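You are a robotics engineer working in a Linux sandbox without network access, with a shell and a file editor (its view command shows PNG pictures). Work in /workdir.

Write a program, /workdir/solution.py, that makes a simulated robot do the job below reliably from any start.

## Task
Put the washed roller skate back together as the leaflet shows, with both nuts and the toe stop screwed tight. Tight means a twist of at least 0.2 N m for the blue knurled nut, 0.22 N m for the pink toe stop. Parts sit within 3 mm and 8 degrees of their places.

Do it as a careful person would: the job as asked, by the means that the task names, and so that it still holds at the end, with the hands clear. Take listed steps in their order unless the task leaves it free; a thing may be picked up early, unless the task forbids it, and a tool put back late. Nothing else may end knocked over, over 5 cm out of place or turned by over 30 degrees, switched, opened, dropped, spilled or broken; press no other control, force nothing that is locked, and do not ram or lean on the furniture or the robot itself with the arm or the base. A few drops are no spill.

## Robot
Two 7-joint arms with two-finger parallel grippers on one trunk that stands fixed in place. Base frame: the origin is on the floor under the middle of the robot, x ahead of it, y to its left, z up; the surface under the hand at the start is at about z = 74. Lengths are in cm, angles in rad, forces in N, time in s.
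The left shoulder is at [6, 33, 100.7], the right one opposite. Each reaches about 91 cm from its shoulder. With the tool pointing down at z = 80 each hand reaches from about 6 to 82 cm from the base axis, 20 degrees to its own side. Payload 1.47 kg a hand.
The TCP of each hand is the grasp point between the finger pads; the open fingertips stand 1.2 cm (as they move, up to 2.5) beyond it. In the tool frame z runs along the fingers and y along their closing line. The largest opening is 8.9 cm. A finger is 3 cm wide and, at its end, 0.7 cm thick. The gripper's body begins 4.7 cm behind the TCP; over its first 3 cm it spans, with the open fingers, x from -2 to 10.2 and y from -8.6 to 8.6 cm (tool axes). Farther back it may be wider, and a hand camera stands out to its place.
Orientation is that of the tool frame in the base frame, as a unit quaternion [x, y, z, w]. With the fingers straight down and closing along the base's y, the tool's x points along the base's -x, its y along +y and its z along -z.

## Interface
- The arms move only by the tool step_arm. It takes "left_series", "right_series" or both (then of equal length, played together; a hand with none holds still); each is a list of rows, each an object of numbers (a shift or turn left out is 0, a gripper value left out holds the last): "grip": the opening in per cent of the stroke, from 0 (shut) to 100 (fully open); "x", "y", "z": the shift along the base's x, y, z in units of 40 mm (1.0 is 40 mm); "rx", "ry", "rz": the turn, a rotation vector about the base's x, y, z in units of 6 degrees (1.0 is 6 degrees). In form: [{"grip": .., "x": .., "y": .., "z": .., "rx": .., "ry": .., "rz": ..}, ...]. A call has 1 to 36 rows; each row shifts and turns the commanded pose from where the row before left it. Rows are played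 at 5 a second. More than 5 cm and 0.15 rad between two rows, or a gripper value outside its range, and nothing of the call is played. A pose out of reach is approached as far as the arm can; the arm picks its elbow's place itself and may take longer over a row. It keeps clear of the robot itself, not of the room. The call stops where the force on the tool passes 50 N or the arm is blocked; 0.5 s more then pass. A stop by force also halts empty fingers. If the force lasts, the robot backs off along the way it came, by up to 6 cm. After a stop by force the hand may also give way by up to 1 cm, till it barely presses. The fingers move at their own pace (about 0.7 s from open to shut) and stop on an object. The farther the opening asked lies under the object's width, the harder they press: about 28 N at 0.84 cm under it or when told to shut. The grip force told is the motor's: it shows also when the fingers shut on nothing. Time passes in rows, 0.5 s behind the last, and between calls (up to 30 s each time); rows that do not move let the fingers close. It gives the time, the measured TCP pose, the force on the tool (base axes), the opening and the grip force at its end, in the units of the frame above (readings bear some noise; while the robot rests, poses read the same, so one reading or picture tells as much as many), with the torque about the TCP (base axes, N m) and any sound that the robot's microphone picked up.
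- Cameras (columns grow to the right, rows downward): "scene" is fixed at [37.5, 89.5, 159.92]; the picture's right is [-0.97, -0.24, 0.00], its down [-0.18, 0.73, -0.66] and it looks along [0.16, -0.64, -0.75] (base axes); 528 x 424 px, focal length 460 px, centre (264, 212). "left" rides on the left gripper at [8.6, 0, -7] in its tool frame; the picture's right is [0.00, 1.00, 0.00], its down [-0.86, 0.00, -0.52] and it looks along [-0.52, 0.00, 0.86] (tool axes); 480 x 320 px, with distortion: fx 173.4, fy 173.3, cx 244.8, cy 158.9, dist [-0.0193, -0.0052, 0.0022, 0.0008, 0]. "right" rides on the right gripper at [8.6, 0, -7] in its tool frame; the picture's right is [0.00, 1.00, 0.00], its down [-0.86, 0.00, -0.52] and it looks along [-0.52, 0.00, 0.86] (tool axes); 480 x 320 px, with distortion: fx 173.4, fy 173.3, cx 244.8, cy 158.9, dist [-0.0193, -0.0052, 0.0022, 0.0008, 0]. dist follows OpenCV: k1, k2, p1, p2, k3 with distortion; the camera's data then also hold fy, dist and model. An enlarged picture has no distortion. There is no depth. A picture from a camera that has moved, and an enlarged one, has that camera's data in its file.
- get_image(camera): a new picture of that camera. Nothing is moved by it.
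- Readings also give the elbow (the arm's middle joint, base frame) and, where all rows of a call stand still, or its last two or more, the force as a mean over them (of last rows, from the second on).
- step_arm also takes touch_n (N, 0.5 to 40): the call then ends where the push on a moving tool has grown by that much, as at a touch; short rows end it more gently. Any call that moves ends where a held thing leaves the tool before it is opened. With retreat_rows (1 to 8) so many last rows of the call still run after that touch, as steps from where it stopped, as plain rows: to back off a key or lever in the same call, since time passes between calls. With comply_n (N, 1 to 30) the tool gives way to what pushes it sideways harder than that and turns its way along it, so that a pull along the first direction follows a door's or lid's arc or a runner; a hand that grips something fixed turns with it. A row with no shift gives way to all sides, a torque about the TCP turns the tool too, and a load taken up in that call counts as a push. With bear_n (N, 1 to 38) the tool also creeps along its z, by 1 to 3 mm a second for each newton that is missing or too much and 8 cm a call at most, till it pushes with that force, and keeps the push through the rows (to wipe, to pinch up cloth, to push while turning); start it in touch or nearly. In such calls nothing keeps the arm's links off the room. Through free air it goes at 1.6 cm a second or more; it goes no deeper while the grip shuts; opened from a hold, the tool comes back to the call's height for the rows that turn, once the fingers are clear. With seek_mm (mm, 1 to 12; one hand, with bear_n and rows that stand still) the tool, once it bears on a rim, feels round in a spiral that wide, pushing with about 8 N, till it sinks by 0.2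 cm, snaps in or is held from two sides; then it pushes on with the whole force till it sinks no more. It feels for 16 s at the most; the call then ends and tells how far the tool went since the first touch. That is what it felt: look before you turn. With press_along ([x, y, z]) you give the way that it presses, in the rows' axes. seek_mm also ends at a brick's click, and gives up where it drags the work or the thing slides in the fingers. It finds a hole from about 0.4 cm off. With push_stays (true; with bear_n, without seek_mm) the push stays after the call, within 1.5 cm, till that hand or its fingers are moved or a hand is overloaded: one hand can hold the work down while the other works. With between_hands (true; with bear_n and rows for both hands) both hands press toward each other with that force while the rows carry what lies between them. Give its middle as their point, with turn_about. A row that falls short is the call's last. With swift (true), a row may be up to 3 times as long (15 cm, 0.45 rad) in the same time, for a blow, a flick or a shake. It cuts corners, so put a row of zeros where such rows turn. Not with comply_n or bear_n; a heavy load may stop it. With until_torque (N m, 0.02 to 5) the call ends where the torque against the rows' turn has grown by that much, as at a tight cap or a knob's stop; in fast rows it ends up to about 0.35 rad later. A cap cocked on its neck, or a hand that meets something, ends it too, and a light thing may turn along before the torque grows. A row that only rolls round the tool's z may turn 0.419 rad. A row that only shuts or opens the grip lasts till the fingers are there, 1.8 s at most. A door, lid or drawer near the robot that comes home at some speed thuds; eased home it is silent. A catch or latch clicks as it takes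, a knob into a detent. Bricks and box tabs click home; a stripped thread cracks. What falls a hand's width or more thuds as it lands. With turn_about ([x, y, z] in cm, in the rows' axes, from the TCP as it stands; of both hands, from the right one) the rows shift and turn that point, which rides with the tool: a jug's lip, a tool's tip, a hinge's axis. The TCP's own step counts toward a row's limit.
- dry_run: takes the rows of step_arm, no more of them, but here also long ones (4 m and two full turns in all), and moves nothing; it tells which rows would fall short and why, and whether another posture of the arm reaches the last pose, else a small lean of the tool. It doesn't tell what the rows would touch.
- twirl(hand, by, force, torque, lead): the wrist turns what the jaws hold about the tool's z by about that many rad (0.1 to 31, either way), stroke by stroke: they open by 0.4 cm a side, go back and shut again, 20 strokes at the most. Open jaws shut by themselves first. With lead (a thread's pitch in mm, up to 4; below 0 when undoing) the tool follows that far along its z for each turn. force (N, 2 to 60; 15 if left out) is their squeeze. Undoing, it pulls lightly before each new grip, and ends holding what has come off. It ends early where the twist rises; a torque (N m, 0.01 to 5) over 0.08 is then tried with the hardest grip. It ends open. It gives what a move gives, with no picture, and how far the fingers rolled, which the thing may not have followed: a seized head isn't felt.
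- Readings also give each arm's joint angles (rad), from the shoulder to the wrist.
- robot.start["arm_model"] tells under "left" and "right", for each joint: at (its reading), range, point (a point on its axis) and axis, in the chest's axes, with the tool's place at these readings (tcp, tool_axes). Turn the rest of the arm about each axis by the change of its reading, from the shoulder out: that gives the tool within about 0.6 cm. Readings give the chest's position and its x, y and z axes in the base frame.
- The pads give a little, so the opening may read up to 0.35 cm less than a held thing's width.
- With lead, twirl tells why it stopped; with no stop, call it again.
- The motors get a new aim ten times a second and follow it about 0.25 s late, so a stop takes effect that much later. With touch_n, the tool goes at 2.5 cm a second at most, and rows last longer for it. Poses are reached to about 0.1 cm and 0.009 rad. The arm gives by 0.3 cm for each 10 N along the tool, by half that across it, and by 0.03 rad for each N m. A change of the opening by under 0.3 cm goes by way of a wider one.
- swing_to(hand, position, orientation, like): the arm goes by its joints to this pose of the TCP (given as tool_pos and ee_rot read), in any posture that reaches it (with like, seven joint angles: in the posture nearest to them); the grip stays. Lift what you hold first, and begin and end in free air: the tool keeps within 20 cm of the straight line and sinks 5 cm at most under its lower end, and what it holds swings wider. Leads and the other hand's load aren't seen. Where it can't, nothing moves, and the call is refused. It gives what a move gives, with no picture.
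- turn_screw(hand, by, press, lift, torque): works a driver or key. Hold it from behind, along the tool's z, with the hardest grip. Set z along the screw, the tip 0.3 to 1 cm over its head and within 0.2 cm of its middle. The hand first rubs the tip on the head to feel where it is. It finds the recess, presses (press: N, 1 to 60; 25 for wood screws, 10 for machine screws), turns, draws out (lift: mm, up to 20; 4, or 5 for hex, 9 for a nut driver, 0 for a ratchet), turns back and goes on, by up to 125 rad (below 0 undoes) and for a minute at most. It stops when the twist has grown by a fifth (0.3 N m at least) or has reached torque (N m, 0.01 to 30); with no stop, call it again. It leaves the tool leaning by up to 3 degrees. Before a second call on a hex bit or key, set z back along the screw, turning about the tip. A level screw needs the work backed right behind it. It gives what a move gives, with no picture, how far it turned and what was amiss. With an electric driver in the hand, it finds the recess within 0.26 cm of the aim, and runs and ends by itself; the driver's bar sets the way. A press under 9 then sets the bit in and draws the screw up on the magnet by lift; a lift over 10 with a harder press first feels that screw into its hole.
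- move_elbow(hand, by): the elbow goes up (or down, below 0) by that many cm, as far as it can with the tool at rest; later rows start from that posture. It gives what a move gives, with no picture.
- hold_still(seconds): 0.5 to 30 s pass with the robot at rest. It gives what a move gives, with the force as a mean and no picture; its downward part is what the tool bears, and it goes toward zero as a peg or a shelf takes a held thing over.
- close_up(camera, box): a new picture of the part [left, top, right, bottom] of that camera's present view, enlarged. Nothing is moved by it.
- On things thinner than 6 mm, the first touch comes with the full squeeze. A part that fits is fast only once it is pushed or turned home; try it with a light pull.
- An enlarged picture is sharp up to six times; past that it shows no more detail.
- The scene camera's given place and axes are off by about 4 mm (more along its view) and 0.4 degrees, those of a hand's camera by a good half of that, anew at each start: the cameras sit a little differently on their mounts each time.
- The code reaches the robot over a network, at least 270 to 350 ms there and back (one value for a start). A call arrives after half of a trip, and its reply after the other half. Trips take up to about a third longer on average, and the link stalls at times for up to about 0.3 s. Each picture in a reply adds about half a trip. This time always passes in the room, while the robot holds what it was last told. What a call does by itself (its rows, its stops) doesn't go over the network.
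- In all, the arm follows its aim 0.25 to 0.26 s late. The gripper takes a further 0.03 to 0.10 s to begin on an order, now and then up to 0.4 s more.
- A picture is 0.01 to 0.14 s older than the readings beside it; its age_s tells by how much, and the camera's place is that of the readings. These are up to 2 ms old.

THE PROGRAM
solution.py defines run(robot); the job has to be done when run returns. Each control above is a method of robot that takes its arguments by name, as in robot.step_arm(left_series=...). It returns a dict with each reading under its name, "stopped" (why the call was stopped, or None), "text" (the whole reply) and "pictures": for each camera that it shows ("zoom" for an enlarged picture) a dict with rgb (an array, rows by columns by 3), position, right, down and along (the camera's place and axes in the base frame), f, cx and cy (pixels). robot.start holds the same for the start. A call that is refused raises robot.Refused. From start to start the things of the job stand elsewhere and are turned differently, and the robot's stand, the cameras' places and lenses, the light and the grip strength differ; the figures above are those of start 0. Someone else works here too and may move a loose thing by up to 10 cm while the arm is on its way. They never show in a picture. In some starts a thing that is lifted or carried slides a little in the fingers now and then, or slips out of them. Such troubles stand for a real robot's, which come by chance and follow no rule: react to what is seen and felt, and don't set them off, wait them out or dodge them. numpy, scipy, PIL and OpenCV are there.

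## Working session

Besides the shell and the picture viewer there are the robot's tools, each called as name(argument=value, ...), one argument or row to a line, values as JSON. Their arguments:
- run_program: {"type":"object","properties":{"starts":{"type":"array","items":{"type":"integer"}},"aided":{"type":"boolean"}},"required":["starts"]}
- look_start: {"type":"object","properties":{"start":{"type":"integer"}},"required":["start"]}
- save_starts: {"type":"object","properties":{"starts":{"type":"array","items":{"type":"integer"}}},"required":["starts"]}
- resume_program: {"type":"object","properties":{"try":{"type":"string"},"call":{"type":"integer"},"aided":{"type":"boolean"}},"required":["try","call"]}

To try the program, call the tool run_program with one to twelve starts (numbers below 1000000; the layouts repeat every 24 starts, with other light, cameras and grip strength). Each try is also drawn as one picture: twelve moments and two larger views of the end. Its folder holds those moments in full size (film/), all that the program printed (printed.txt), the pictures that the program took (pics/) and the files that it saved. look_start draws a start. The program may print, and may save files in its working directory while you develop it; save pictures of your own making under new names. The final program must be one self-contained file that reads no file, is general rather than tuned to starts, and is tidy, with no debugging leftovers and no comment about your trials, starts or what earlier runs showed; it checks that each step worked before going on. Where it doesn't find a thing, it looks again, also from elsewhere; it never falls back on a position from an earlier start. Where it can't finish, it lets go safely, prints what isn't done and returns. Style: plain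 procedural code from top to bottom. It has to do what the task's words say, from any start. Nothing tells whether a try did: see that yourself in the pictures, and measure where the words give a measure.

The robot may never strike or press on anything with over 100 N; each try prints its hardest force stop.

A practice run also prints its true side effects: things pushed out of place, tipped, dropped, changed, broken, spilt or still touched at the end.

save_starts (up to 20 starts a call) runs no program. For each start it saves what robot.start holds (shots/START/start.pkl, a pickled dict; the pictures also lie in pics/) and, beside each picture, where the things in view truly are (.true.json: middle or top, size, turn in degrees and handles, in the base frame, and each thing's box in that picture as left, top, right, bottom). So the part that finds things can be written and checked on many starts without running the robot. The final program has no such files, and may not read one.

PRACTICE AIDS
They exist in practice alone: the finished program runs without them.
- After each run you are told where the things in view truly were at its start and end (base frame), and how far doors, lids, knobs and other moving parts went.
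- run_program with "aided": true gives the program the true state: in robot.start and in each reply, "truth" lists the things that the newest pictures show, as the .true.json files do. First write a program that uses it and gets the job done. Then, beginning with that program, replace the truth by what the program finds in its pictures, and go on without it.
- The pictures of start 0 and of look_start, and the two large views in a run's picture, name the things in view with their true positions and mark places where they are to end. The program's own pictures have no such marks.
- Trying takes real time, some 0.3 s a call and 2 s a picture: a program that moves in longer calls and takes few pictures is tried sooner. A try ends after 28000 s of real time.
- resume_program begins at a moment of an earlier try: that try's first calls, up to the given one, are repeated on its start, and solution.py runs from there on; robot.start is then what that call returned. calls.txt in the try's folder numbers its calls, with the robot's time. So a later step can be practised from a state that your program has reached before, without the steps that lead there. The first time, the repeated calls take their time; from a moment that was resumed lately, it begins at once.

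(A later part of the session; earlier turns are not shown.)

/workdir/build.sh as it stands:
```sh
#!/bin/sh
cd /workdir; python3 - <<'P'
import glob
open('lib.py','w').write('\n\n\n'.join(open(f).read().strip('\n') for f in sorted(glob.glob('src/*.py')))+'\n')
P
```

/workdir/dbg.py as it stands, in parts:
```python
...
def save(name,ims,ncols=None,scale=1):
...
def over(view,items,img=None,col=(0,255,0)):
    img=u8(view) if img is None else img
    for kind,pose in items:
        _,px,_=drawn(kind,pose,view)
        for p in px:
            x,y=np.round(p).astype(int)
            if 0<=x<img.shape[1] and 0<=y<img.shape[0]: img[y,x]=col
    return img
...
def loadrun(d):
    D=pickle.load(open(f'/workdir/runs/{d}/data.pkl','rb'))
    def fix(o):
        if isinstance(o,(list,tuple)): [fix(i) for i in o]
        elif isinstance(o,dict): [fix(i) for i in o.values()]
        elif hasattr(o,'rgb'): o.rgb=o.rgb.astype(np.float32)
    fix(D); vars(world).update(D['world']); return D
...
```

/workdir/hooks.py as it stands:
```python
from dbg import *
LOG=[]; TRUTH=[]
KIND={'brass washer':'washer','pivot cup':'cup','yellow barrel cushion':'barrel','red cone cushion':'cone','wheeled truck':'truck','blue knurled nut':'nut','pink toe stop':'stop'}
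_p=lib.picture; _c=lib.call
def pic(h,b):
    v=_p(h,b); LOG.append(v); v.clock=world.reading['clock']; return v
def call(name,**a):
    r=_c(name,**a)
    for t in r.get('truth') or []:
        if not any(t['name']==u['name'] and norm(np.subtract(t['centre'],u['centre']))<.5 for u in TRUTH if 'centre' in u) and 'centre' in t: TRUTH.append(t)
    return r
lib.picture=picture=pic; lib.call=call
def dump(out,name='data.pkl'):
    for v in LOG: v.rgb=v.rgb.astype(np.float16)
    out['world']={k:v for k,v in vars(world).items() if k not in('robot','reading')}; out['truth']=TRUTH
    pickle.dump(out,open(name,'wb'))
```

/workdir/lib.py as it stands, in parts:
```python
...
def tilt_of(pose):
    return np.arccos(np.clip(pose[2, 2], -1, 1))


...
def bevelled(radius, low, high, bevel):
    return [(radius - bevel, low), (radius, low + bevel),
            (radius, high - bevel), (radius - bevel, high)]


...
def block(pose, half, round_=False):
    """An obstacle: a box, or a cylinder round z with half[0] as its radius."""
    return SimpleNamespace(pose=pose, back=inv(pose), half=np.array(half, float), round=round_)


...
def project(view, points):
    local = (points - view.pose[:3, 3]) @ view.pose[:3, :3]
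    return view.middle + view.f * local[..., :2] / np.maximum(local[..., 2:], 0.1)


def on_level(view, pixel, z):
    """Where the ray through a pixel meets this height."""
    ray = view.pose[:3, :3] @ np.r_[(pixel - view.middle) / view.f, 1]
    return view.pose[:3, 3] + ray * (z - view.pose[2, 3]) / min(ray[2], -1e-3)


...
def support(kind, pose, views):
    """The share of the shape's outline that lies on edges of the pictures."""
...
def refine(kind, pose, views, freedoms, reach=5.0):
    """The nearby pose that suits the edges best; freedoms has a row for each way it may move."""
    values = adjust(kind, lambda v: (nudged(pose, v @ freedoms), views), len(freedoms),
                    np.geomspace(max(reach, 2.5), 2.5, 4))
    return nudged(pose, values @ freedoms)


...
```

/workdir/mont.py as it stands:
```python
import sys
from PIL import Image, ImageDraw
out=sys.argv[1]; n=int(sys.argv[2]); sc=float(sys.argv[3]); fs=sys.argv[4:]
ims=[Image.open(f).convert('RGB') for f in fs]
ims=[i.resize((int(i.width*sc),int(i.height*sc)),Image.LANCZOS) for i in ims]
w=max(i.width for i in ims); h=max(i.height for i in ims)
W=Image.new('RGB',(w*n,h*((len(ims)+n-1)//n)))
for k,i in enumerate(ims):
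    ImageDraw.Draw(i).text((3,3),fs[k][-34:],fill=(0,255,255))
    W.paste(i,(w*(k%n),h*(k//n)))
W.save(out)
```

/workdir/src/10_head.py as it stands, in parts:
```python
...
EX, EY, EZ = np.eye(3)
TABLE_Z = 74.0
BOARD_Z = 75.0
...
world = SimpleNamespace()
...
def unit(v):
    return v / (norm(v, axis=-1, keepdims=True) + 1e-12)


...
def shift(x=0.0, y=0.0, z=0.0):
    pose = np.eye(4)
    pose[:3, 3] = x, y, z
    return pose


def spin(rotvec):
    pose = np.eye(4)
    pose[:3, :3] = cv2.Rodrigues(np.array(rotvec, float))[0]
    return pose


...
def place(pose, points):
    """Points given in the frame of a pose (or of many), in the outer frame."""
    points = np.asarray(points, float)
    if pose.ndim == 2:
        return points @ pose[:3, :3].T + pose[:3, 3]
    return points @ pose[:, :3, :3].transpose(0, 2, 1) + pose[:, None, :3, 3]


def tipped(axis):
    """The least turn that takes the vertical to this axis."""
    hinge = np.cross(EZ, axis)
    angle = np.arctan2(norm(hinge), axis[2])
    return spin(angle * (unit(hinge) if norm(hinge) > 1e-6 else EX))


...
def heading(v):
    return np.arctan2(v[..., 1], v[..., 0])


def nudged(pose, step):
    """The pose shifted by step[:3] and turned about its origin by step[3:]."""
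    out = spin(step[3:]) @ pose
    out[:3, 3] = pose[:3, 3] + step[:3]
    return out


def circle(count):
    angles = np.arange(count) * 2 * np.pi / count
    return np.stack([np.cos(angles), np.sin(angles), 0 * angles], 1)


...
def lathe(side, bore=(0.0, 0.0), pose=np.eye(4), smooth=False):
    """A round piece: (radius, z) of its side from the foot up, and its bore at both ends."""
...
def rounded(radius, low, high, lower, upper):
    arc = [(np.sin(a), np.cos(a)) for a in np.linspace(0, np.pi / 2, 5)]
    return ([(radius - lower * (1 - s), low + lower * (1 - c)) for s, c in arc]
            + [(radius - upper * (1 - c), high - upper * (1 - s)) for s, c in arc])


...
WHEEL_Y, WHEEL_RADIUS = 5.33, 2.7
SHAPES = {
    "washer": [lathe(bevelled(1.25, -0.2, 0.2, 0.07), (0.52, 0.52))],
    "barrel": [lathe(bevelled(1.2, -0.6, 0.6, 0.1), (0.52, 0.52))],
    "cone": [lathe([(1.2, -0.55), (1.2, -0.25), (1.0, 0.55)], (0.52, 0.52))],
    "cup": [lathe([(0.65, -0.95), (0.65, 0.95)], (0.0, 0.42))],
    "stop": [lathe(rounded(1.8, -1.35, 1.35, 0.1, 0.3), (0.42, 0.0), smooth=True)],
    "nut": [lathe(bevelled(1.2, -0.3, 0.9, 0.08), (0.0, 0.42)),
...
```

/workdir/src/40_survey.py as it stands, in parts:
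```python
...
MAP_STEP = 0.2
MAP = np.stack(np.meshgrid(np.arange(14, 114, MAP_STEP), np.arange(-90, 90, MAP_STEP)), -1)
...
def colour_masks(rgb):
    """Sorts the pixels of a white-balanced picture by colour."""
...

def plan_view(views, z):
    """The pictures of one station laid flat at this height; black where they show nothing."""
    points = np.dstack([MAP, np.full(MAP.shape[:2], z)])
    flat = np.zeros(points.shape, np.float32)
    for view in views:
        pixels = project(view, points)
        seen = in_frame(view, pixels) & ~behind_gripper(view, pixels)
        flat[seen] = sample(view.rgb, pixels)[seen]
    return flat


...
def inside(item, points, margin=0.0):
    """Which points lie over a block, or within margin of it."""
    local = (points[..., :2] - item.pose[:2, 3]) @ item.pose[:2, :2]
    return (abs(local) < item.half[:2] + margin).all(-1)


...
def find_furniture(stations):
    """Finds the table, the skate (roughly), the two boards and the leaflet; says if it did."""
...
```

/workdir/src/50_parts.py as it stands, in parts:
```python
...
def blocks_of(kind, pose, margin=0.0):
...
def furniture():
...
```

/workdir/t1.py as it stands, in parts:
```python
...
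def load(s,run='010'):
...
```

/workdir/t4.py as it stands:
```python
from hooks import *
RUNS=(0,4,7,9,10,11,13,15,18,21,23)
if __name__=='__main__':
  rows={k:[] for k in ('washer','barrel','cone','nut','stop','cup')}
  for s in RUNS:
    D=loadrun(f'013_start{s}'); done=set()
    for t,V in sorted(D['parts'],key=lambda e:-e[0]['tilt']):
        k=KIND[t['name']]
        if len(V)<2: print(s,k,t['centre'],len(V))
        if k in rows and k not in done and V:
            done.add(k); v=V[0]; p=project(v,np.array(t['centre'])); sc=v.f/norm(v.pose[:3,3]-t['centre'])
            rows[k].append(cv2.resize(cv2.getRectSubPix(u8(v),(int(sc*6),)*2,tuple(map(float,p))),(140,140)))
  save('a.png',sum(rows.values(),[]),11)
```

```bash
cd /workdir && python3 - <<'E'
s=open('src/40_survey.py').read()
a=s.index('    brown = '); b=s.index('def plan_view')
s=s[:a]+'''
    def hues(low, high):
        return (hue >= low) & (hue < high)

    barrel = hues(44, 58) & (rich > 0.57) & (bright > 120)
    return {"wood": hues(28.5, 48) & (rich > 0.25) & (rich < 0.58) & (bright > 60),
            "board": hues(12, 28.5) & (rich > 0.3) & (rich < 0.66) & (bright > 40),
            "pale": (rich < 0.24) & (bright > 85),
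            "stop": hues(-28, -6) & (rich > 0.35) & (bright > 70),
            "cone": hues(-6, 9) & (rich > 0.45) & (bright > 70),
            "truck": hues(11, 25) & (rich > 0.58) & (rich + bright / 500 > 0.93),
            "barrel": barrel,
            "washer": hues(30, 62) & (rich > 0.58) & (bright > 60) & ~barrel,
            "nut": hues(195, 290) & (rich > 0.3) & (bright > 25),
            "cup": (bright > 0) & ((bright < 35) | (bright + 100 * rich < 95))}


'''+s[b:]
open('src/40_survey.py','w').write(s)
s=open('src/10_head.py').read()
s=s.replace('''    "stop": [lathe(rounded(1.8, -1.35, 1.35, 0.1, 0.3), (0.42, 0.0), smooth=True)],''','''    "stop": [lathe([(1.1, -1.35), (1.65, -0.85), (1.8, 1.1), (1.73, 1.28), (1.55, 1.35)],
                   (0.42, 0.0), smooth=True)],''')
open('src/10_head.py','w').write(s)
E
cat >> src/50_parts.py <<'E'


# ---------------------------------------------------------------- finding the parts

SMALL_PARTS = ("stop", "cone", "nut", "barrel", "washer", "cup")
ALL_WAYS = np.diag([1, 1, 1, 0.5, 0.5, 0.5])


def radius_of(kind):
    return SHAPES[kind][0].radius


def half_height(kind):
    return SHAPES[kind][0].high


def corners(item, margin=0.0):
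    signs = np.array([[x, y, z] for x in (-1, 1) for y in (-1, 1) for z in (-1, 1)])
    return place(item.pose, signs * (item.half + margin))


def open_ground(views, z):
    """The plan view of a station, less what the skate and the leaflet cover."""
    flat, eye = plan_view(views, z), views[0].pose[:3, 3]
    covers = furniture()[:8] + [b for part in world.mounted for b in blocks_of(part.kind, part.pose)]
    for item in covers:
        rays = corners(item, 0.15) - eye
        shadow = eye + rays * (z - eye[2]) / np.minimum(rays[:, 2:], -1)
        cells = np.int32(np.round((shadow[:, :2] - MAP[0, 0]) / MAP_STEP))
        cv2.fillConvexPoly(flat, cv2.convexHull(cells), (0, 0, 0))
    return flat * inside(world.table, MAP, -1.5)[..., None]


def wheel_pairs(orange):
    """Poses of trucks that would explain a map of orange."""
    found, orange = [], np.float32(orange[::2, ::2])
    grid = 2 * (MAP[:45, :45] - MAP[22, 22])
    for _ in range(2):
        best = 0.3, None
        for yaw in np.arange(0, np.pi, np.pi / 24):
            x, y = np.moveaxis(abs(grid @ spin(yaw * EZ)[:2, :2]), -1, 0)
            wheels = (x < 2.5) & (abs(y - WHEEL_Y) < 1.5)
            between = (x < 2.5) & (y < 2)
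            kernel = np.float32(wheels / wheels.sum() - 0.5 * between / between.sum())
            one = kernel * (grid @ spin(yaw * EZ)[:2, 1] > 0)
            merit = 2 * np.minimum(cv2.filter2D(orange, -1, one), cv2.filter2D(orange, -1, kernel - one))
            _, top, _, (column, line_) = cv2.minMaxLoc(cv2.GaussianBlur(merit, (0, 0), 1))
            if top > best[0]:
                best = top, shift(*MAP[2 * line_, 2 * column], TABLE_Z + 3.5) @ spin(yaw * EZ)
        if best[1] is not None:
            found.append(best[1])
            orange = orange * ~inside(block(best[1], (3.2, 7.3, 0)), MAP[::2, ::2])
    return found


def sightings(stations):
    """Rough places of everything that has the colour and about the size of a part."""
    found, orange, seen = [], 0.0, 0.0
    for views in stations:
        masks = colour_masks(open_ground(views, BOARD_Z + 0.3))
        for kind in SMALL_PARTS:
            mask = cv2.morphologyEx(np.uint8(masks[kind]), cv2.MORPH_OPEN, np.ones((2, 2)))
            _, _, stats, middles = cv2.connectedComponentsWithStats(mask)
            for (_, _, wide, high, area), middle in zip(stats[1:], middles[1:]):
                share = area * MAP_STEP ** 2 / (np.pi * radius_of(kind) ** 2)
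                if share < 0.2 or max(wide, high) * MAP_STEP > 2 * radius_of(kind) + 3.5:
                    continue
                pose = shift(*MAP[0, 0] + MAP_STEP * (middle - 0.5), BOARD_Z + 0.3)
                steep = unit(views[0].pose[:3, 3] - pose[:3, 3])[2]
                found.append(SimpleNamespace(kind=kind, pose=pose, exact=False,
                                             weight=min(share, 1.0) * steep ** 2))
        flat = open_ground(views, TABLE_Z + 3.5)
        steep = flat.any(2) / (400 + ((MAP - views[0].pose[:2, 3]) ** 2).sum(2)) ** 2
        orange, seen = orange + steep * colour_masks(flat)["truck"], seen + steep
    merged = []
    for part in sorted(found, key=lambda part: -part.weight):
        same = [known for known in merged if alike(known, part, 2.3)]
        if same:
            same[0].weight += part.weight
        else:
            merged.append(part)
    return merged + [SimpleNamespace(kind="truck", pose=pose, exact=False, weight=1.0)
                     for pose in wheel_pairs(orange / (seen + 1e-12))]


def apart(one, another):
    return norm(one[:2, 3] - another[:2, 3])


def alike(one, another, distance):
    kinds = {one.kind, another.kind}
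    return (len(kinds) == 1 or kinds == {"washer", "barrel"}) and apart(one.pose, another.pose) < distance


def blob_middle(kind, point, views):
    """Where the rays through the middles of a part's colour patches meet."""
    matrix, vector = 0.001 * np.eye(3), 0.001 * point
    for view in views:
        masks = colour_masks(view.rgb)
        mask = masks["washer"] | masks["barrel"] if kind in ("washer", "barrel") else masks[kind]
        mask = cv2.morphologyEx(np.uint8(mask), cv2.MORPH_OPEN, np.ones((5, 5)))
        scale = view.f / place(inv(view.pose), point)[2]
        patches = [cv2.moments(cv2.convexHull(edge))
                   for edge in cv2.findContours(mask, cv2.RETR_EXTERNAL, cv2.CHAIN_APPROX_SIMPLE)[0]]
        middles = [np.array([m["m10"], m["m01"]]) / m["m00"] for m in patches
                   if 0.5 < m["m00"] / (np.pi * (scale * radius_of(kind)) ** 2) < 4]
        middles = [m for m in middles if norm(m - project(view, point)) < 2.5 * scale]
        if middles:
            middle = min(middles, key=lambda m: norm(m - project(view, point)))
            ray = unit(on_level(view, middle, TABLE_Z) - view.pose[:3, 3])
            across = np.eye(3) - np.outer(ray, ray)
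            matrix, vector = matrix + across, vector + across @ view.pose[:3, 3]
    return np.linalg.solve(matrix, vector)


def best_fit(kind, guesses, views, freedoms, reach):
    """Refines each guess; gives the best pose and its support. reach is in cm."""
    scale = np.mean([view.f / norm(view.pose[:3, 3] - guesses[0][:3, 3]) for view in views])
    poses = [refine(kind, guess, views, freedoms, reach * scale) for guess in guesses]
    poses = sorted(poses, key=lambda pose: -support(kind, pose, views))[:3]
    poses = [refine(kind, pose, views, freedoms, reach * scale / 2) for pose in poses]
    return max(((pose, support(kind, pose, views)) for pose in poses), key=lambda entry: entry[1])


def locate(kind, rough, views):
    """The pose of a part that lies anyhow near a rough place, and its support."""
    if kind == "truck":
        axle, _ = best_fit("wheels", [nudged(rough, np.r_[0, 0, z, roll * rough[:3, 0]])
                                      for z in (-0.4, 0.6) for roll in (-0.2, 0, 0.2)],
                           views, ALL_WAYS, 1.0)
        return best_fit(kind, [axle @ spin(pitch * EY) @ spin(half * EZ) for half in (0, np.pi)
                               for pitch in np.arange(14) * np.pi / 7], views, ALL_WAYS, 0.5)
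    middle = shift(*blob_middle(kind, rough[:3, 3], views))
    axes = [EZ, -EZ] + [np.sin(tilt) * way + np.cos(tilt) * EZ for tilt, count in
                        ((0.6, 6), (1.1, 9), (1.6, 12), (2.1, 9), (2.6, 5)) for way in circle(count)]
    pose, _ = best_fit(kind, [middle @ tipped(axis) for axis in axes], views, ALL_WAYS, 0.35)
    return best_fit(kind, [pose, pose @ spin(np.pi * EX)], views, ALL_WAYS, 0.2)
E
cat >> src/10_head.py <<'E'
SHAPES["wheels"] = SHAPES["truck"][3:]
E
./build.sh; cat > t6.py <<'E'
from hooks import *
from t4 import RUNS
for s in RUNS:
    D=loadrun(f'013_start{s}')
    for v in sum(D['stations'],[]): v.pose=v.tool@world.mount[v.hand]
    sk=world.skate; find_furniture(D['stations']); rough=world.skate; world.skate=sk
    t0=time.time(); F=sightings(D['stations']); t0=time.time()-t0
    msg=[]
    for t in D['truth']:
        if t['name'] in('parts board','truck rest'):
            b=world.boards[t['name']=='truck rest'].pose; msg.append(f"{norm(b[:2,3]-t['centre'][:2]):.1f}/{(np.degrees(heading(b[:3,0]))-t['yaw']+90)%180-90:.0f}")
    e=0
    for t,V in D['parts']:
        k=KIND[t['name']]; c=[f for f in F if f.kind==k and norm(f.pose[:2,3]-t['centre'][:2])<2.5]
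        if c: F=[f for f in F if f is not c[0]]; e=max(e,norm(c[0].pose[:2,3]-t['centre'][:2]))
        else: msg.append(f"MISS {k} {t['centre']}")
    print(s,round(t0,1),round(apart(rough,sk),1),round(e,1),*msg,[(f.kind,*f.pose[:2,3].round().tolist(),round(float(f.weight),2)) for f in F])
E
python3 t6.py
```

```text
0 1.6 1.6 1.0 [('cup', 51.0, 37.0, 2.65), ('cup', 52.0, 52.0, 1.2), ('cup', 48.0, 54.0, 1.13), ('cup', 56.0, 48.0, 1.06), ('cup', 48.0, 51.0, 0.62), ('cup', 72.0, -29.0, 0.56), ('cup', 60.0, -20.0, 0.55), ('cup', 71.0, -32.0, 0.26), ('cone', 77.0, -16.0, 0.15)]
4 1.6 2.2 0.9 [('cup', 57.0, 38.0, 3.85), ('cup', 64.0, 37.0, 1.43), ('cup', 60.0, 38.0, 1.8), ('cup', 84.0, -21.0, 0.56), ('cup', 59.0, 25.0, 0.6), ('cup', 59.0, 30.0, 0.85), ('cup', 54.0, 36.0, 0.38), ('cup', 54.0, -35.0, 0.56), ('cup', 54.0, -41.0, 0.31), ('cup', 42.0, -14.0, 0.2), ('cup', 63.0, -20.0, 0.17), ('cup', 62.0, -23.0, 0.16), ('cup', 86.0, -19.0, 0.12), ('cup', 54.0, -29.0, 0.09), ('cup', 84.0, -18.0, 0.08)]
7 1.6 1.8 0.8 0.3/0 0.3/0 [('cup', 55.0, -33.0, 1.66), ('cup', 75.0, 17.0, 0.63), ('cup', 61.0, 32.0, 0.44), ('cup', 63.0, 36.0, 0.76), ('cup', 78.0, 12.0, 0.62), ('cup', 76.0, 10.0, 0.2), ('cup', 68.0, -9.0, 0.2), ('washer', 24.0, -45.0, 0.17), ('cone', 77.0, -21.0, 0.16), ('cone', 74.0, -23.0, 0.16), ('cup', 24.0, -49.0, 0.15), ('stop', 78.0, -24.0, 0.11), ('cup', 62.0, 49.0, 0.09), ('cup', 61.0, 52.0, 0.08)]
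9 1.6 0.2 0.8 0.4/0 0.3/0 [('cup', 56.0, 38.0, 2.06), ('cup', 58.0, 40.0, 1.37), ('cup', 60.0, -1.0, 1.95), ('cup', 53.0, 42.0, 0.73), ('cup', 52.0, 47.0, 0.97), ('cup', 68.0, -33.0, 0.69), ('cup', 52.0, 37.0, 0.38), ('cup', 55.0, 42.0, 0.3), ('cone', 68.0, -0.0, 0.39), ('cup', 54.0, -26.0, 0.21), ('cup', 61.0, 40.0, 0.2), ('cup', 54.0, -20.0, 0.13), ('cup', 73.0, 29.0, 0.12)]
10 1.7 1.9 0.7 [('cup', 47.0, 31.0, 1.2), ('cup', 45.0, 27.0, 2.03), ('cup', 59.0, -45.0, 1.39), ('cup', 51.0, 32.0, 1.09), ('cup', 53.0, 35.0, 0.8), ('cup', 84.0, -18.0, 0.36), ('cup', 43.0, 24.0, 0.32), ('cup', 86.0, -17.0, 0.5), ('cup', 51.0, -25.0, 0.2), ('cup', 41.0, -1.0, 0.2), ('cup', 48.0, 36.0, 0.17), ('cup', 84.0, -16.0, 0.15), ('cup', 53.0, 30.0, 0.21), ('cone', 45.0, -18.0, 0.1)]
11 1.7 1.5 0.6 0.3/0 0.4/0 [('cup', 59.0, 45.0, 1.13), ('cup', 74.0, 24.0, 0.86), ('cup', 39.0, 18.0, 0.82), ('cup', 53.0, 32.0, 0.41), ('cup', 81.0, -22.0, 0.41), ('cup', 83.0, -21.0, 0.41), ('cup', 48.0, 32.0, 0.22), ('cup', 51.0, 32.0, 0.2), ('cup', 59.0, 40.0, 0.2), ('cone', 74.0, -14.0, 0.14), ('washer', 66.0, -30.0, 0.11)]
13 1.8 1.5 0.7 0.3/0 0.1/0 [('cup', 67.0, -12.0, 1.51), ('cup', 53.0, 40.0, 1.09), ('cup', 54.0, 49.0, 2.28), ('cup', 63.0, 32.0, 0.45), ('cup', 34.0, -18.0, 0.36), ('cup', 57.0, 48.0, 0.31), ('cone', 61.0, -2.0, 0.52), ('cup', 58.0, -20.0, 0.24), ('cup', 56.0, -14.0, 0.2), ('cup', 60.0, -31.0, 0.36), ('cup', 59.0, -25.0, 0.28)]
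15 1.7 2.3 0.9 0.2/0 0.3/0 [('cup', 45.0, 5.0, 0.76), ('cup', 43.0, 10.0, 0.69), ('cup', 75.0, -3.0, 0.96), ('cup', 71.0, 3.0, 1.11), ('cup', 70.0, 19.0, 0.66), ('cup', 59.0, 25.0, 0.61), ('cup', 59.0, 30.0, 0.89), ('cup', 53.0, -34.0, 0.62), ('cup', 72.0, 12.0, 0.78), ('cup', 76.0, -1.0, 0.5), ('cup', 70.0, 5.0, 0.28), ('cup', 53.0, -39.0, 0.55), ('cup', 66.0, 18.0, 0.23), ('cone', 72.0, -18.0, 0.17)]
18 1.7 0.9 1.2 0.2/-0 0.4/0 [('cup', 66.0, -1.0, 2.98), ('cup', 58.0, 55.0, 1.0), ('cup', 55.0, 58.0, 1.27), ('cup', 51.0, 52.0, 0.63), ('cup', 53.0, 62.0, 0.52), ('cup', 39.0, -14.0, 0.5), ('cup', 54.0, 56.0, 0.79), ('cup', 74.0, 64.0, 0.57), ('cup', 52.0, 59.0, 0.32), ('cup', 60.0, 50.0, 0.61), ('cone', 70.0, -25.0, 0.16), ('cup', 56.0, 61.0, 0.15)]
21 1.7 1.8 0.8 0.3/0 0.3/0 [('cup', 55.0, 44.0, 2.7), ('cup', 64.0, -19.0, 1.7), ('cup', 58.0, 46.0, 1.07), ('cup', 53.0, 43.0, 0.74), ('cone', 68.0, 3.0, 0.73), ('cup', 70.0, 54.0, 0.28), ('cup', 52.0, 45.0, 0.28), ('cup', 48.0, -20.0, 0.43), ('cone', 70.0, 55.0, 0.17), ('cup', 56.0, 48.0, 0.11)]
23 1.6 2.0 1.1 MISS washer [41.3, -29.7, 76.0] [('cup', 54.0, -32.0, 1.87), ('cup', 73.0, -5.0, 1.02), ('cup', 76.0, 28.0, 0.64), ('cup', 76.0, 35.0, 0.74), ('cup', 58.0, 35.0, 0.78), ('cup', 59.0, 30.0, 0.27), ('cone', 71.0, 0.0, 0.34), ('barrel', 41.0, -31.0, 0.37), ('cup', 41.0, 12.0, 0.18), ('stop', 88.0, -10.0, 0.12), ('stop', 88.0, -14.0, 0.1), ('cup', 42.0, -35.0, 0.09)]
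```

```bash
cd /workdir && python3 - <<'E'
s=open('src/40_survey.py').read()
s=s.replace('''(bright > 0) & ((bright < 35) | (bright + 100 * rich < 95))''','''(bright > 0) & (bright < 68) & (bright * rich < 15)''')
open('src/40_survey.py','w').write(s)
s=open('src/50_parts.py').read()
a=s.index('def sightings'); b=s.index('def apart')
s=s[:a]+'''def patches(views):
    """What has the colour and about the size of a small part, with a weight for how likely it is."""
    flat = open_ground(views, BOARD_Z + 0.3)
    masks, found = colour_masks(flat), []
    clutter = flat.any(2) & ~masks["wood"] & ~masks["board"]
    for kind in SMALL_PARTS:
        mask = cv2.medianBlur(np.uint8(masks[kind]), 3)
        _, labels, stats, _ = cv2.connectedComponentsWithStats(mask)
        for label, (_, _, wide, high, area) in enumerate(stats):
            share = area * MAP_STEP ** 2 / (np.pi * radius_of(kind) ** 2)
            if share < 0.25 or max(wide, high) * MAP_STEP > 2 * radius_of(kind) + 3.5:
                continue
            patch = np.uint8(labels == label)
            rim = cv2.dilate(patch, np.ones((7, 7))) > cv2.dilate(patch, np.ones((3, 3)))
            pose = shift(*MAP[patch > 0].mean(0), BOARD_Z + 0.3)
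            steep = unit(views[0].pose[:3, 3] - pose[:3, 3])[2]
            alone = 1 - clutter[rim].mean() * (kind == "cup")
            found.append(SimpleNamespace(kind=kind, pose=pose, exact=False,
                                         weight=(min(share, 1.0) * steep * alone ** 2) ** 2))
    return found


def sightings(stations):
    """The rough places of all that may be a part."""
    found, orange, seen = [], 0.0, 0.0
    for views in stations:
        found += patches(views)
        flat = open_ground(views, TABLE_Z + 3.5)
        steep = flat.any(2) / (400 + ((MAP - views[0].pose[:2, 3]) ** 2).sum(2)) ** 2
        orange, seen = orange + steep * colour_masks(flat)["truck"], seen + steep
    merged = [SimpleNamespace(kind="truck", pose=pose, exact=False, weight=1.0)
              for pose in wheel_pairs(orange / (seen + 1e-12))]
    hangers = [block(truck.pose, (3.2, 7.5, 0)) for truck in merged]
    for part in sorted(found, key=lambda part: (part.kind == "cup", -part.weight)):
        if part.kind == "cup" and any(inside(hanger, part.pose[:3, 3]) for hanger in hangers):
            part.weight /= 5
        same = [known for known in merged if alike(known, part, 2.3)]
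        if same:
            same[0].weight += part.weight
        elif all(apart(known.pose, part.pose) > radius_of(known.kind) + 0.4 for known in merged):
            merged.append(part)
    return [part for part in merged if part.weight > 0.08]


'''+s[b:]
s=s.replace('''        patches = [cv2.moments''','''        shapes = [cv2.moments''').replace('for m in patches\n','for m in shapes\n')
open('src/50_parts.py','w').write(s)
E
./build.sh; sed -i "s/if c: F=\[f for f in F if f is not c\[0\]\];/if c: F=[f for f in F if f is not c[0]]; msg+=[f'{k}{c[0].weight:.2f}']*int(c[0].weight<.7);/; s/F=sightings(D\['stations'\])/F=sightings(D['stations'])/; s/\[(f.kind,\*f.pose.*for f in F\])/'|',*[f'{f.kind}({f.pose[0,3]:.0f},{f.pose[1,3]:.0f}){f.weight:.2f}' for f in F])/" t6.py; python3 t6.py
cat > t7.py <<'E'
from hooks import *
from t4 import RUNS
import collections
rng=np.random.default_rng(0); R=collections.defaultdict(list); FITS=[]
for s in RUNS[int(sys.argv[1])::2]:
    D=loadrun(f'013_start{s}'); nw=0
    for t,V in D['parts']:
        k=KIND[t['name']]; c=np.array(t['centre']); nw+=k=='washer'
        if k=='washer' and nw>2: continue
        rough=shift(*(c[:2]+rng.normal(0,.4,2)),75.3)
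        if k=='truck': rough=min([f for f in sightings([[v] for v in V]) if f.kind=='truck'],key=lambda f:apart(f.pose,rough)).pose
        t0=time.time(); p,sup=locate(k,rough,V); dt=time.time()-t0
        e=p[:3,3]-c if k!='truck' else place(inv(p),c); te=np.degrees(tilt_of(p))-t['tilt']
        if k in('washer','barrel') and te>90: te=180-te
        R[k].append([*e,te,sup,dt]); FITS.append((s,k,t,p,sup,V))
        if abs(te)>6 or sup<.5 or (k!='truck' and norm(e)>.3): print(s,k,c,e,round(te),round(sup,2))
for k,v in R.items(): print(k,np.median(v,0),np.std(v,0)[:5])
pickle.dump(FITS,open(f'fits{sys.argv[1]}.pkl','wb'))
E
export OMP_NUM_THREADS=1; (python3 t7.py 0 > o0.txt 2>&1 & python3 t7.py 1 > o1.txt 2>&1; wait); cat o0.txt o1.txt
```

```text
0 1.7 1.6 1.0 cup0.35 washer0.65 washer0.57 washer0.63 |
4 1.7 2.2 0.8 cone0.53 |
7 1.7 1.8 0.5 0.3/0 0.3/0 nut0.48 |
9 1.6 0.2 0.8 0.4/0 0.3/0 cup0.53 barrel0.59 cup0.56 barrel0.55 |
10 1.6 1.9 0.7 cup0.41 |
11 1.7 1.5 0.5 0.3/0 0.4/0 cup0.67 cup0.55 cone0.41 |
13 1.6 1.5 0.7 0.3/0 0.1/0 cone0.56 barrel0.61 nut0.43 |
15 1.7 2.3 0.8 0.2/0 0.3/0 cone0.50 cone0.43 barrel0.66 |
18 1.6 0.9 1.2 0.2/-0 0.4/0 cup0.48 MISS cup [63.9, 35.2, 74.9] barrel0.48 nut0.49 |
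21 1.6 1.8 0.8 0.3/0 0.3/0 cup0.24 cup0.36 barrel0.49 |
23 1.7 2.0 1.1 cup0.46 cup0.66 washer0.32 MISS washer [41.3, -29.7, 76.0] | barrel(41,-31)0.17
0 cup [65.9 35.4 74.9] [-0.03 -0.11 -0.05] 174 0.65
0 stop [ 77.8 -15.2  75.4] [-0.13  0.2   0.33] 10 0.78
7 stop [ 75.8 -22.2  75.4] [-0.14  0.13  1.36] 6 0.6
10 stop [ 44.2 -20.1  75.7] [ 0.02 -0.06  0.3 ] -1 0.61
13 stop [60.  -1.  75.4] [0.   0.27 0.23] 61 0.55
18 cup [70.2 43.1 74.9] [0.08 0.04 0.3 ] 164 0.54
18 cup [63.9 35.2 74.9] [0.05 0.08 0.66] 14 0.62
18 stop [ 68.8 -25.8  75.4] [-0.07  0.19  0.29] 10 0.71
23 cup [62.6 46.7 74.9] [0.05 0.13 0.49] 1 0.54
23 stop [71.1  1.7 75.4] [-0.04  0.01  1.53] 15 0.63
23 cup [ 67.5 -11.4  74.9] [-0.04  0.08  0.44] 2 0.5
truck [-0.45  0.   -0.48  0.71  0.73  1.12] [0.07 0.04 0.04 0.14 0.03]
cup [0.01 0.01 0.13 1.69 0.66 0.33] [ 0.05  0.06  0.21 62.08  0.07]
cone [0.01 0.02 0.07 3.23 0.71 0.44] [0.04 0.05 0.06 1.74 0.04]
barrel [ 0.01 -0.02  0.03  2.57  0.65  0.44] [0.04 0.04 0.04 0.8  0.04]
washer [ 0.01 -0.02  0.06  3.04  0.71  0.45] [0.05 0.02 0.04 0.64 0.04]
stop [-0.05  0.16  0.32  9.83  0.62  0.39] [ 0.06  0.11  0.55 20.32  0.08]
nut [ 0.03 -0.03  0.03  3.19  0.72  0.62] [0.05 0.07 0.04 1.72 0.04]
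4 stop [ 66.7 -26.6  76.3] [-0.11  0.05  1.69] 13 0.62
9 stop [67.6  1.2 75.4] [0.02 0.15 0.37] 17 0.61
11 stop [ 72.4 -15.   76.3] [0.24 0.03 0.53] 61 0.53
15 stop [ 70.2 -19.6  75.4] [-0.18  0.16  0.29] 9 0.77
21 stop [67.9  4.  75.4] [0.03 0.08 0.12] 7 0.53
truck [-0.44  0.06 -0.47  1.11  0.7   1.14] [0.07 0.09 0.05 0.31 0.03]
cup [0.06 0.03 0.08 1.8  0.7  0.33] [0.07 0.08 0.05 0.45 0.03]
barrel [0.01 0.03 0.03 2.48 0.64 0.44] [0.05 0.03 0.04 0.6  0.03]
nut [ 0.05 -0.01  0.09  3.74  0.69  0.62] [0.07 0.07 0.04 1.22 0.02]
cone [ 0.   -0.01  0.03  3.1   0.69  0.44] [0.06 0.04 0.03 1.59 0.03]
washer [ 0.02 -0.    0.07  2.86  0.69  0.43] [0.03 0.03 0.05 0.55 0.05]
stop [ 0.02  0.08  0.37 13.46  0.61  0.39] [ 0.14  0.05  0.56 20.14  0.09]
```

```bash
cd /workdir && cat > t8.py <<'E'
from hooks import *
F=pickle.load(open('fits0.pkl','rb'))+pickle.load(open('fits1.pkl','rb'))
M={'stop':(dict(r0=1.1,r1=1.65,z1=-.85,r2=1.8,z2=1.1,r3=1.73,z3=1.28,r4=1.55),lambda p:[lathe([(p.r0,-1.35),(p.r1,p.z1),(p.r2,p.z2),(p.r3,p.z3),(p.r4,1.35)],(.42,0),smooth=True)]),
'cone':(dict(r0=1.12,z0=-.45,r1=1.2,z1=-.25,r2=1.0,b=.52),lambda p:[lathe([(p.r0,-.55),(p.r1,p.z0),(p.r1,p.z1),(p.r2,.55)],(p.b,p.b))]),
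'cup':(dict(r0=.55,z0=-.8,r=.65,b=.42),lambda p:[lathe([(p.r0,-.95),(p.r,p.z0),(p.r,.95)],(0,p.b))]),
'nut':(dict(r=1.2,z=-.3,bv=.08,b=.42,c=.75),lambda p:[lathe(bevelled(p.r,p.z,.9,p.bv),(0,p.b),smooth=True),lathe([(p.c,-.9),(p.c,p.z)],(p.b,0))]),
'barrel':(dict(r=1.2,bv=.1,b=.52),lambda p:[lathe(bevelled(p.r,-.6,.6,p.bv),(p.b,p.b),smooth=True)]),
'washer':(dict(r=1.25,bv=.07,b=.52),lambda p:[lathe(bevelled(p.r,-.2,.2,p.bv),(p.b,p.b),smooth=True)])}
for k in sys.argv[1:]:
    P,mk=M[k]; sets=[]
    for s,kk,t,p,sup,V in F:
        if kk!=k: continue
        if t['tilt']<3: sets.append([shift(*t['centre'][:2],(75.8 if k=='washer' else round(t['foot_top_z'][0]))+half_height(k)),V,ALL_WAYS[:2]])
        else: sets=[[p,V,ALL_WAYS] for _ in range(3)]+sets
    sets=sets[:16]
    def cost(p):
        SHAPES[k]=mk(SimpleNamespace(**p)); return np.mean([support(k,e[0],e[1]) for e in sets])
    for steps in ((-.15,-.08,-.04,.04,.08,.15),(-.06,-.02,.02,.06),(-.03,-.01,.01,.03),(-.02,-.01,.01,.02),(-.01,.01)):
        cost(P)
        for e in sets: e[0]=refine(k,e[0],e[1],e[2])
        for n in P: P[n]=round(max([P[n]]+[P[n]+d for d in steps if n!='bv' or P[n]+d>0],key=lambda x:cost({**P,n:x})),3)
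    c=cost(P); fr=[(refine(k,e[0],e[1],ALL_WAYS),e[0]) for e in sets if len(e[2])==2]
    print(k,round(c,3),P,np.degrees([tilt_of(a) for a,b in fr]).round(),np.mean([a[2,3]-b[2,3] for a,b in fr]).round(2),flush=True)
    def crop(e,v):
        p=project(v,e[0][:3,3]); return cv2.getRectSubPix(over(v,[(k,e[0])]),(130,130),tuple(map(float,np.round(p)+.5)))
    save(f'b_{k}.png',[crop(e,v) for e in (sets[0],sets[-2],sets[-1]) for v in e[1]],6,2)
E
export OMP_NUM_THREADS=1; (python3 t8.py stop cup washer > o0.txt 2>&1 & python3 t8.py cone nut barrel > o1.txt 2>&1; wait); cat o0.txt o1.txt; python3 mont.py v/a.png 1 1 v/b_stop.png v/b_cup.png v/b_cone.png v/b_nut.png
```

```text
stop 0.813 {'r0': 1.22, 'r1': 1.76, 'z1': -0.79, 'r2': 1.86, 'z2': 1.18, 'r3': 1.75, 'z3': 1.35, 'r4': 1.64} [3. 2. 2. 4. 1. 2. 2. 1. 3. 0.] -0.01
cup 0.878 {'r0': 0.65, 'z0': -0.85, 'r': 0.69, 'b': 0.45} [0. 1. 0. 0. 0. 1. 0. 0. 0. 0. 0. 0. 0. 0. 0. 0.] -0.0
washer 0.802 {'r': 1.28, 'bv': 0.08, 'b': 0.52} [6. 5. 0. 1. 1. 2. 7. 1. 4. 4. 3. 2. 1. 1. 3. 2.] 0.04
cone 0.852 {'r0': 1.2, 'z0': -0.46, 'r1': 1.24, 'z1': -0.44, 'r2': 1.05, 'b': 0.52} [1. 0. 1. 0. 1. 0. 1. 0. 0. 0.] 0.02
nut 0.805 {'r': 1.24, 'z': -0.31, 'bv': 0.07, 'b': 0.43, 'c': 0.76} [1. 4. 2. 3. 1. 5. 1.] 0.0
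barrel 0.855 {'r': 1.24, 'bv': 0.11, 'b': 0.51} [3. 2. 1. 4. 1. 1. 2. 4. 1. 2. 1. 1. 1. 1. 2. 2.] 0.03
```

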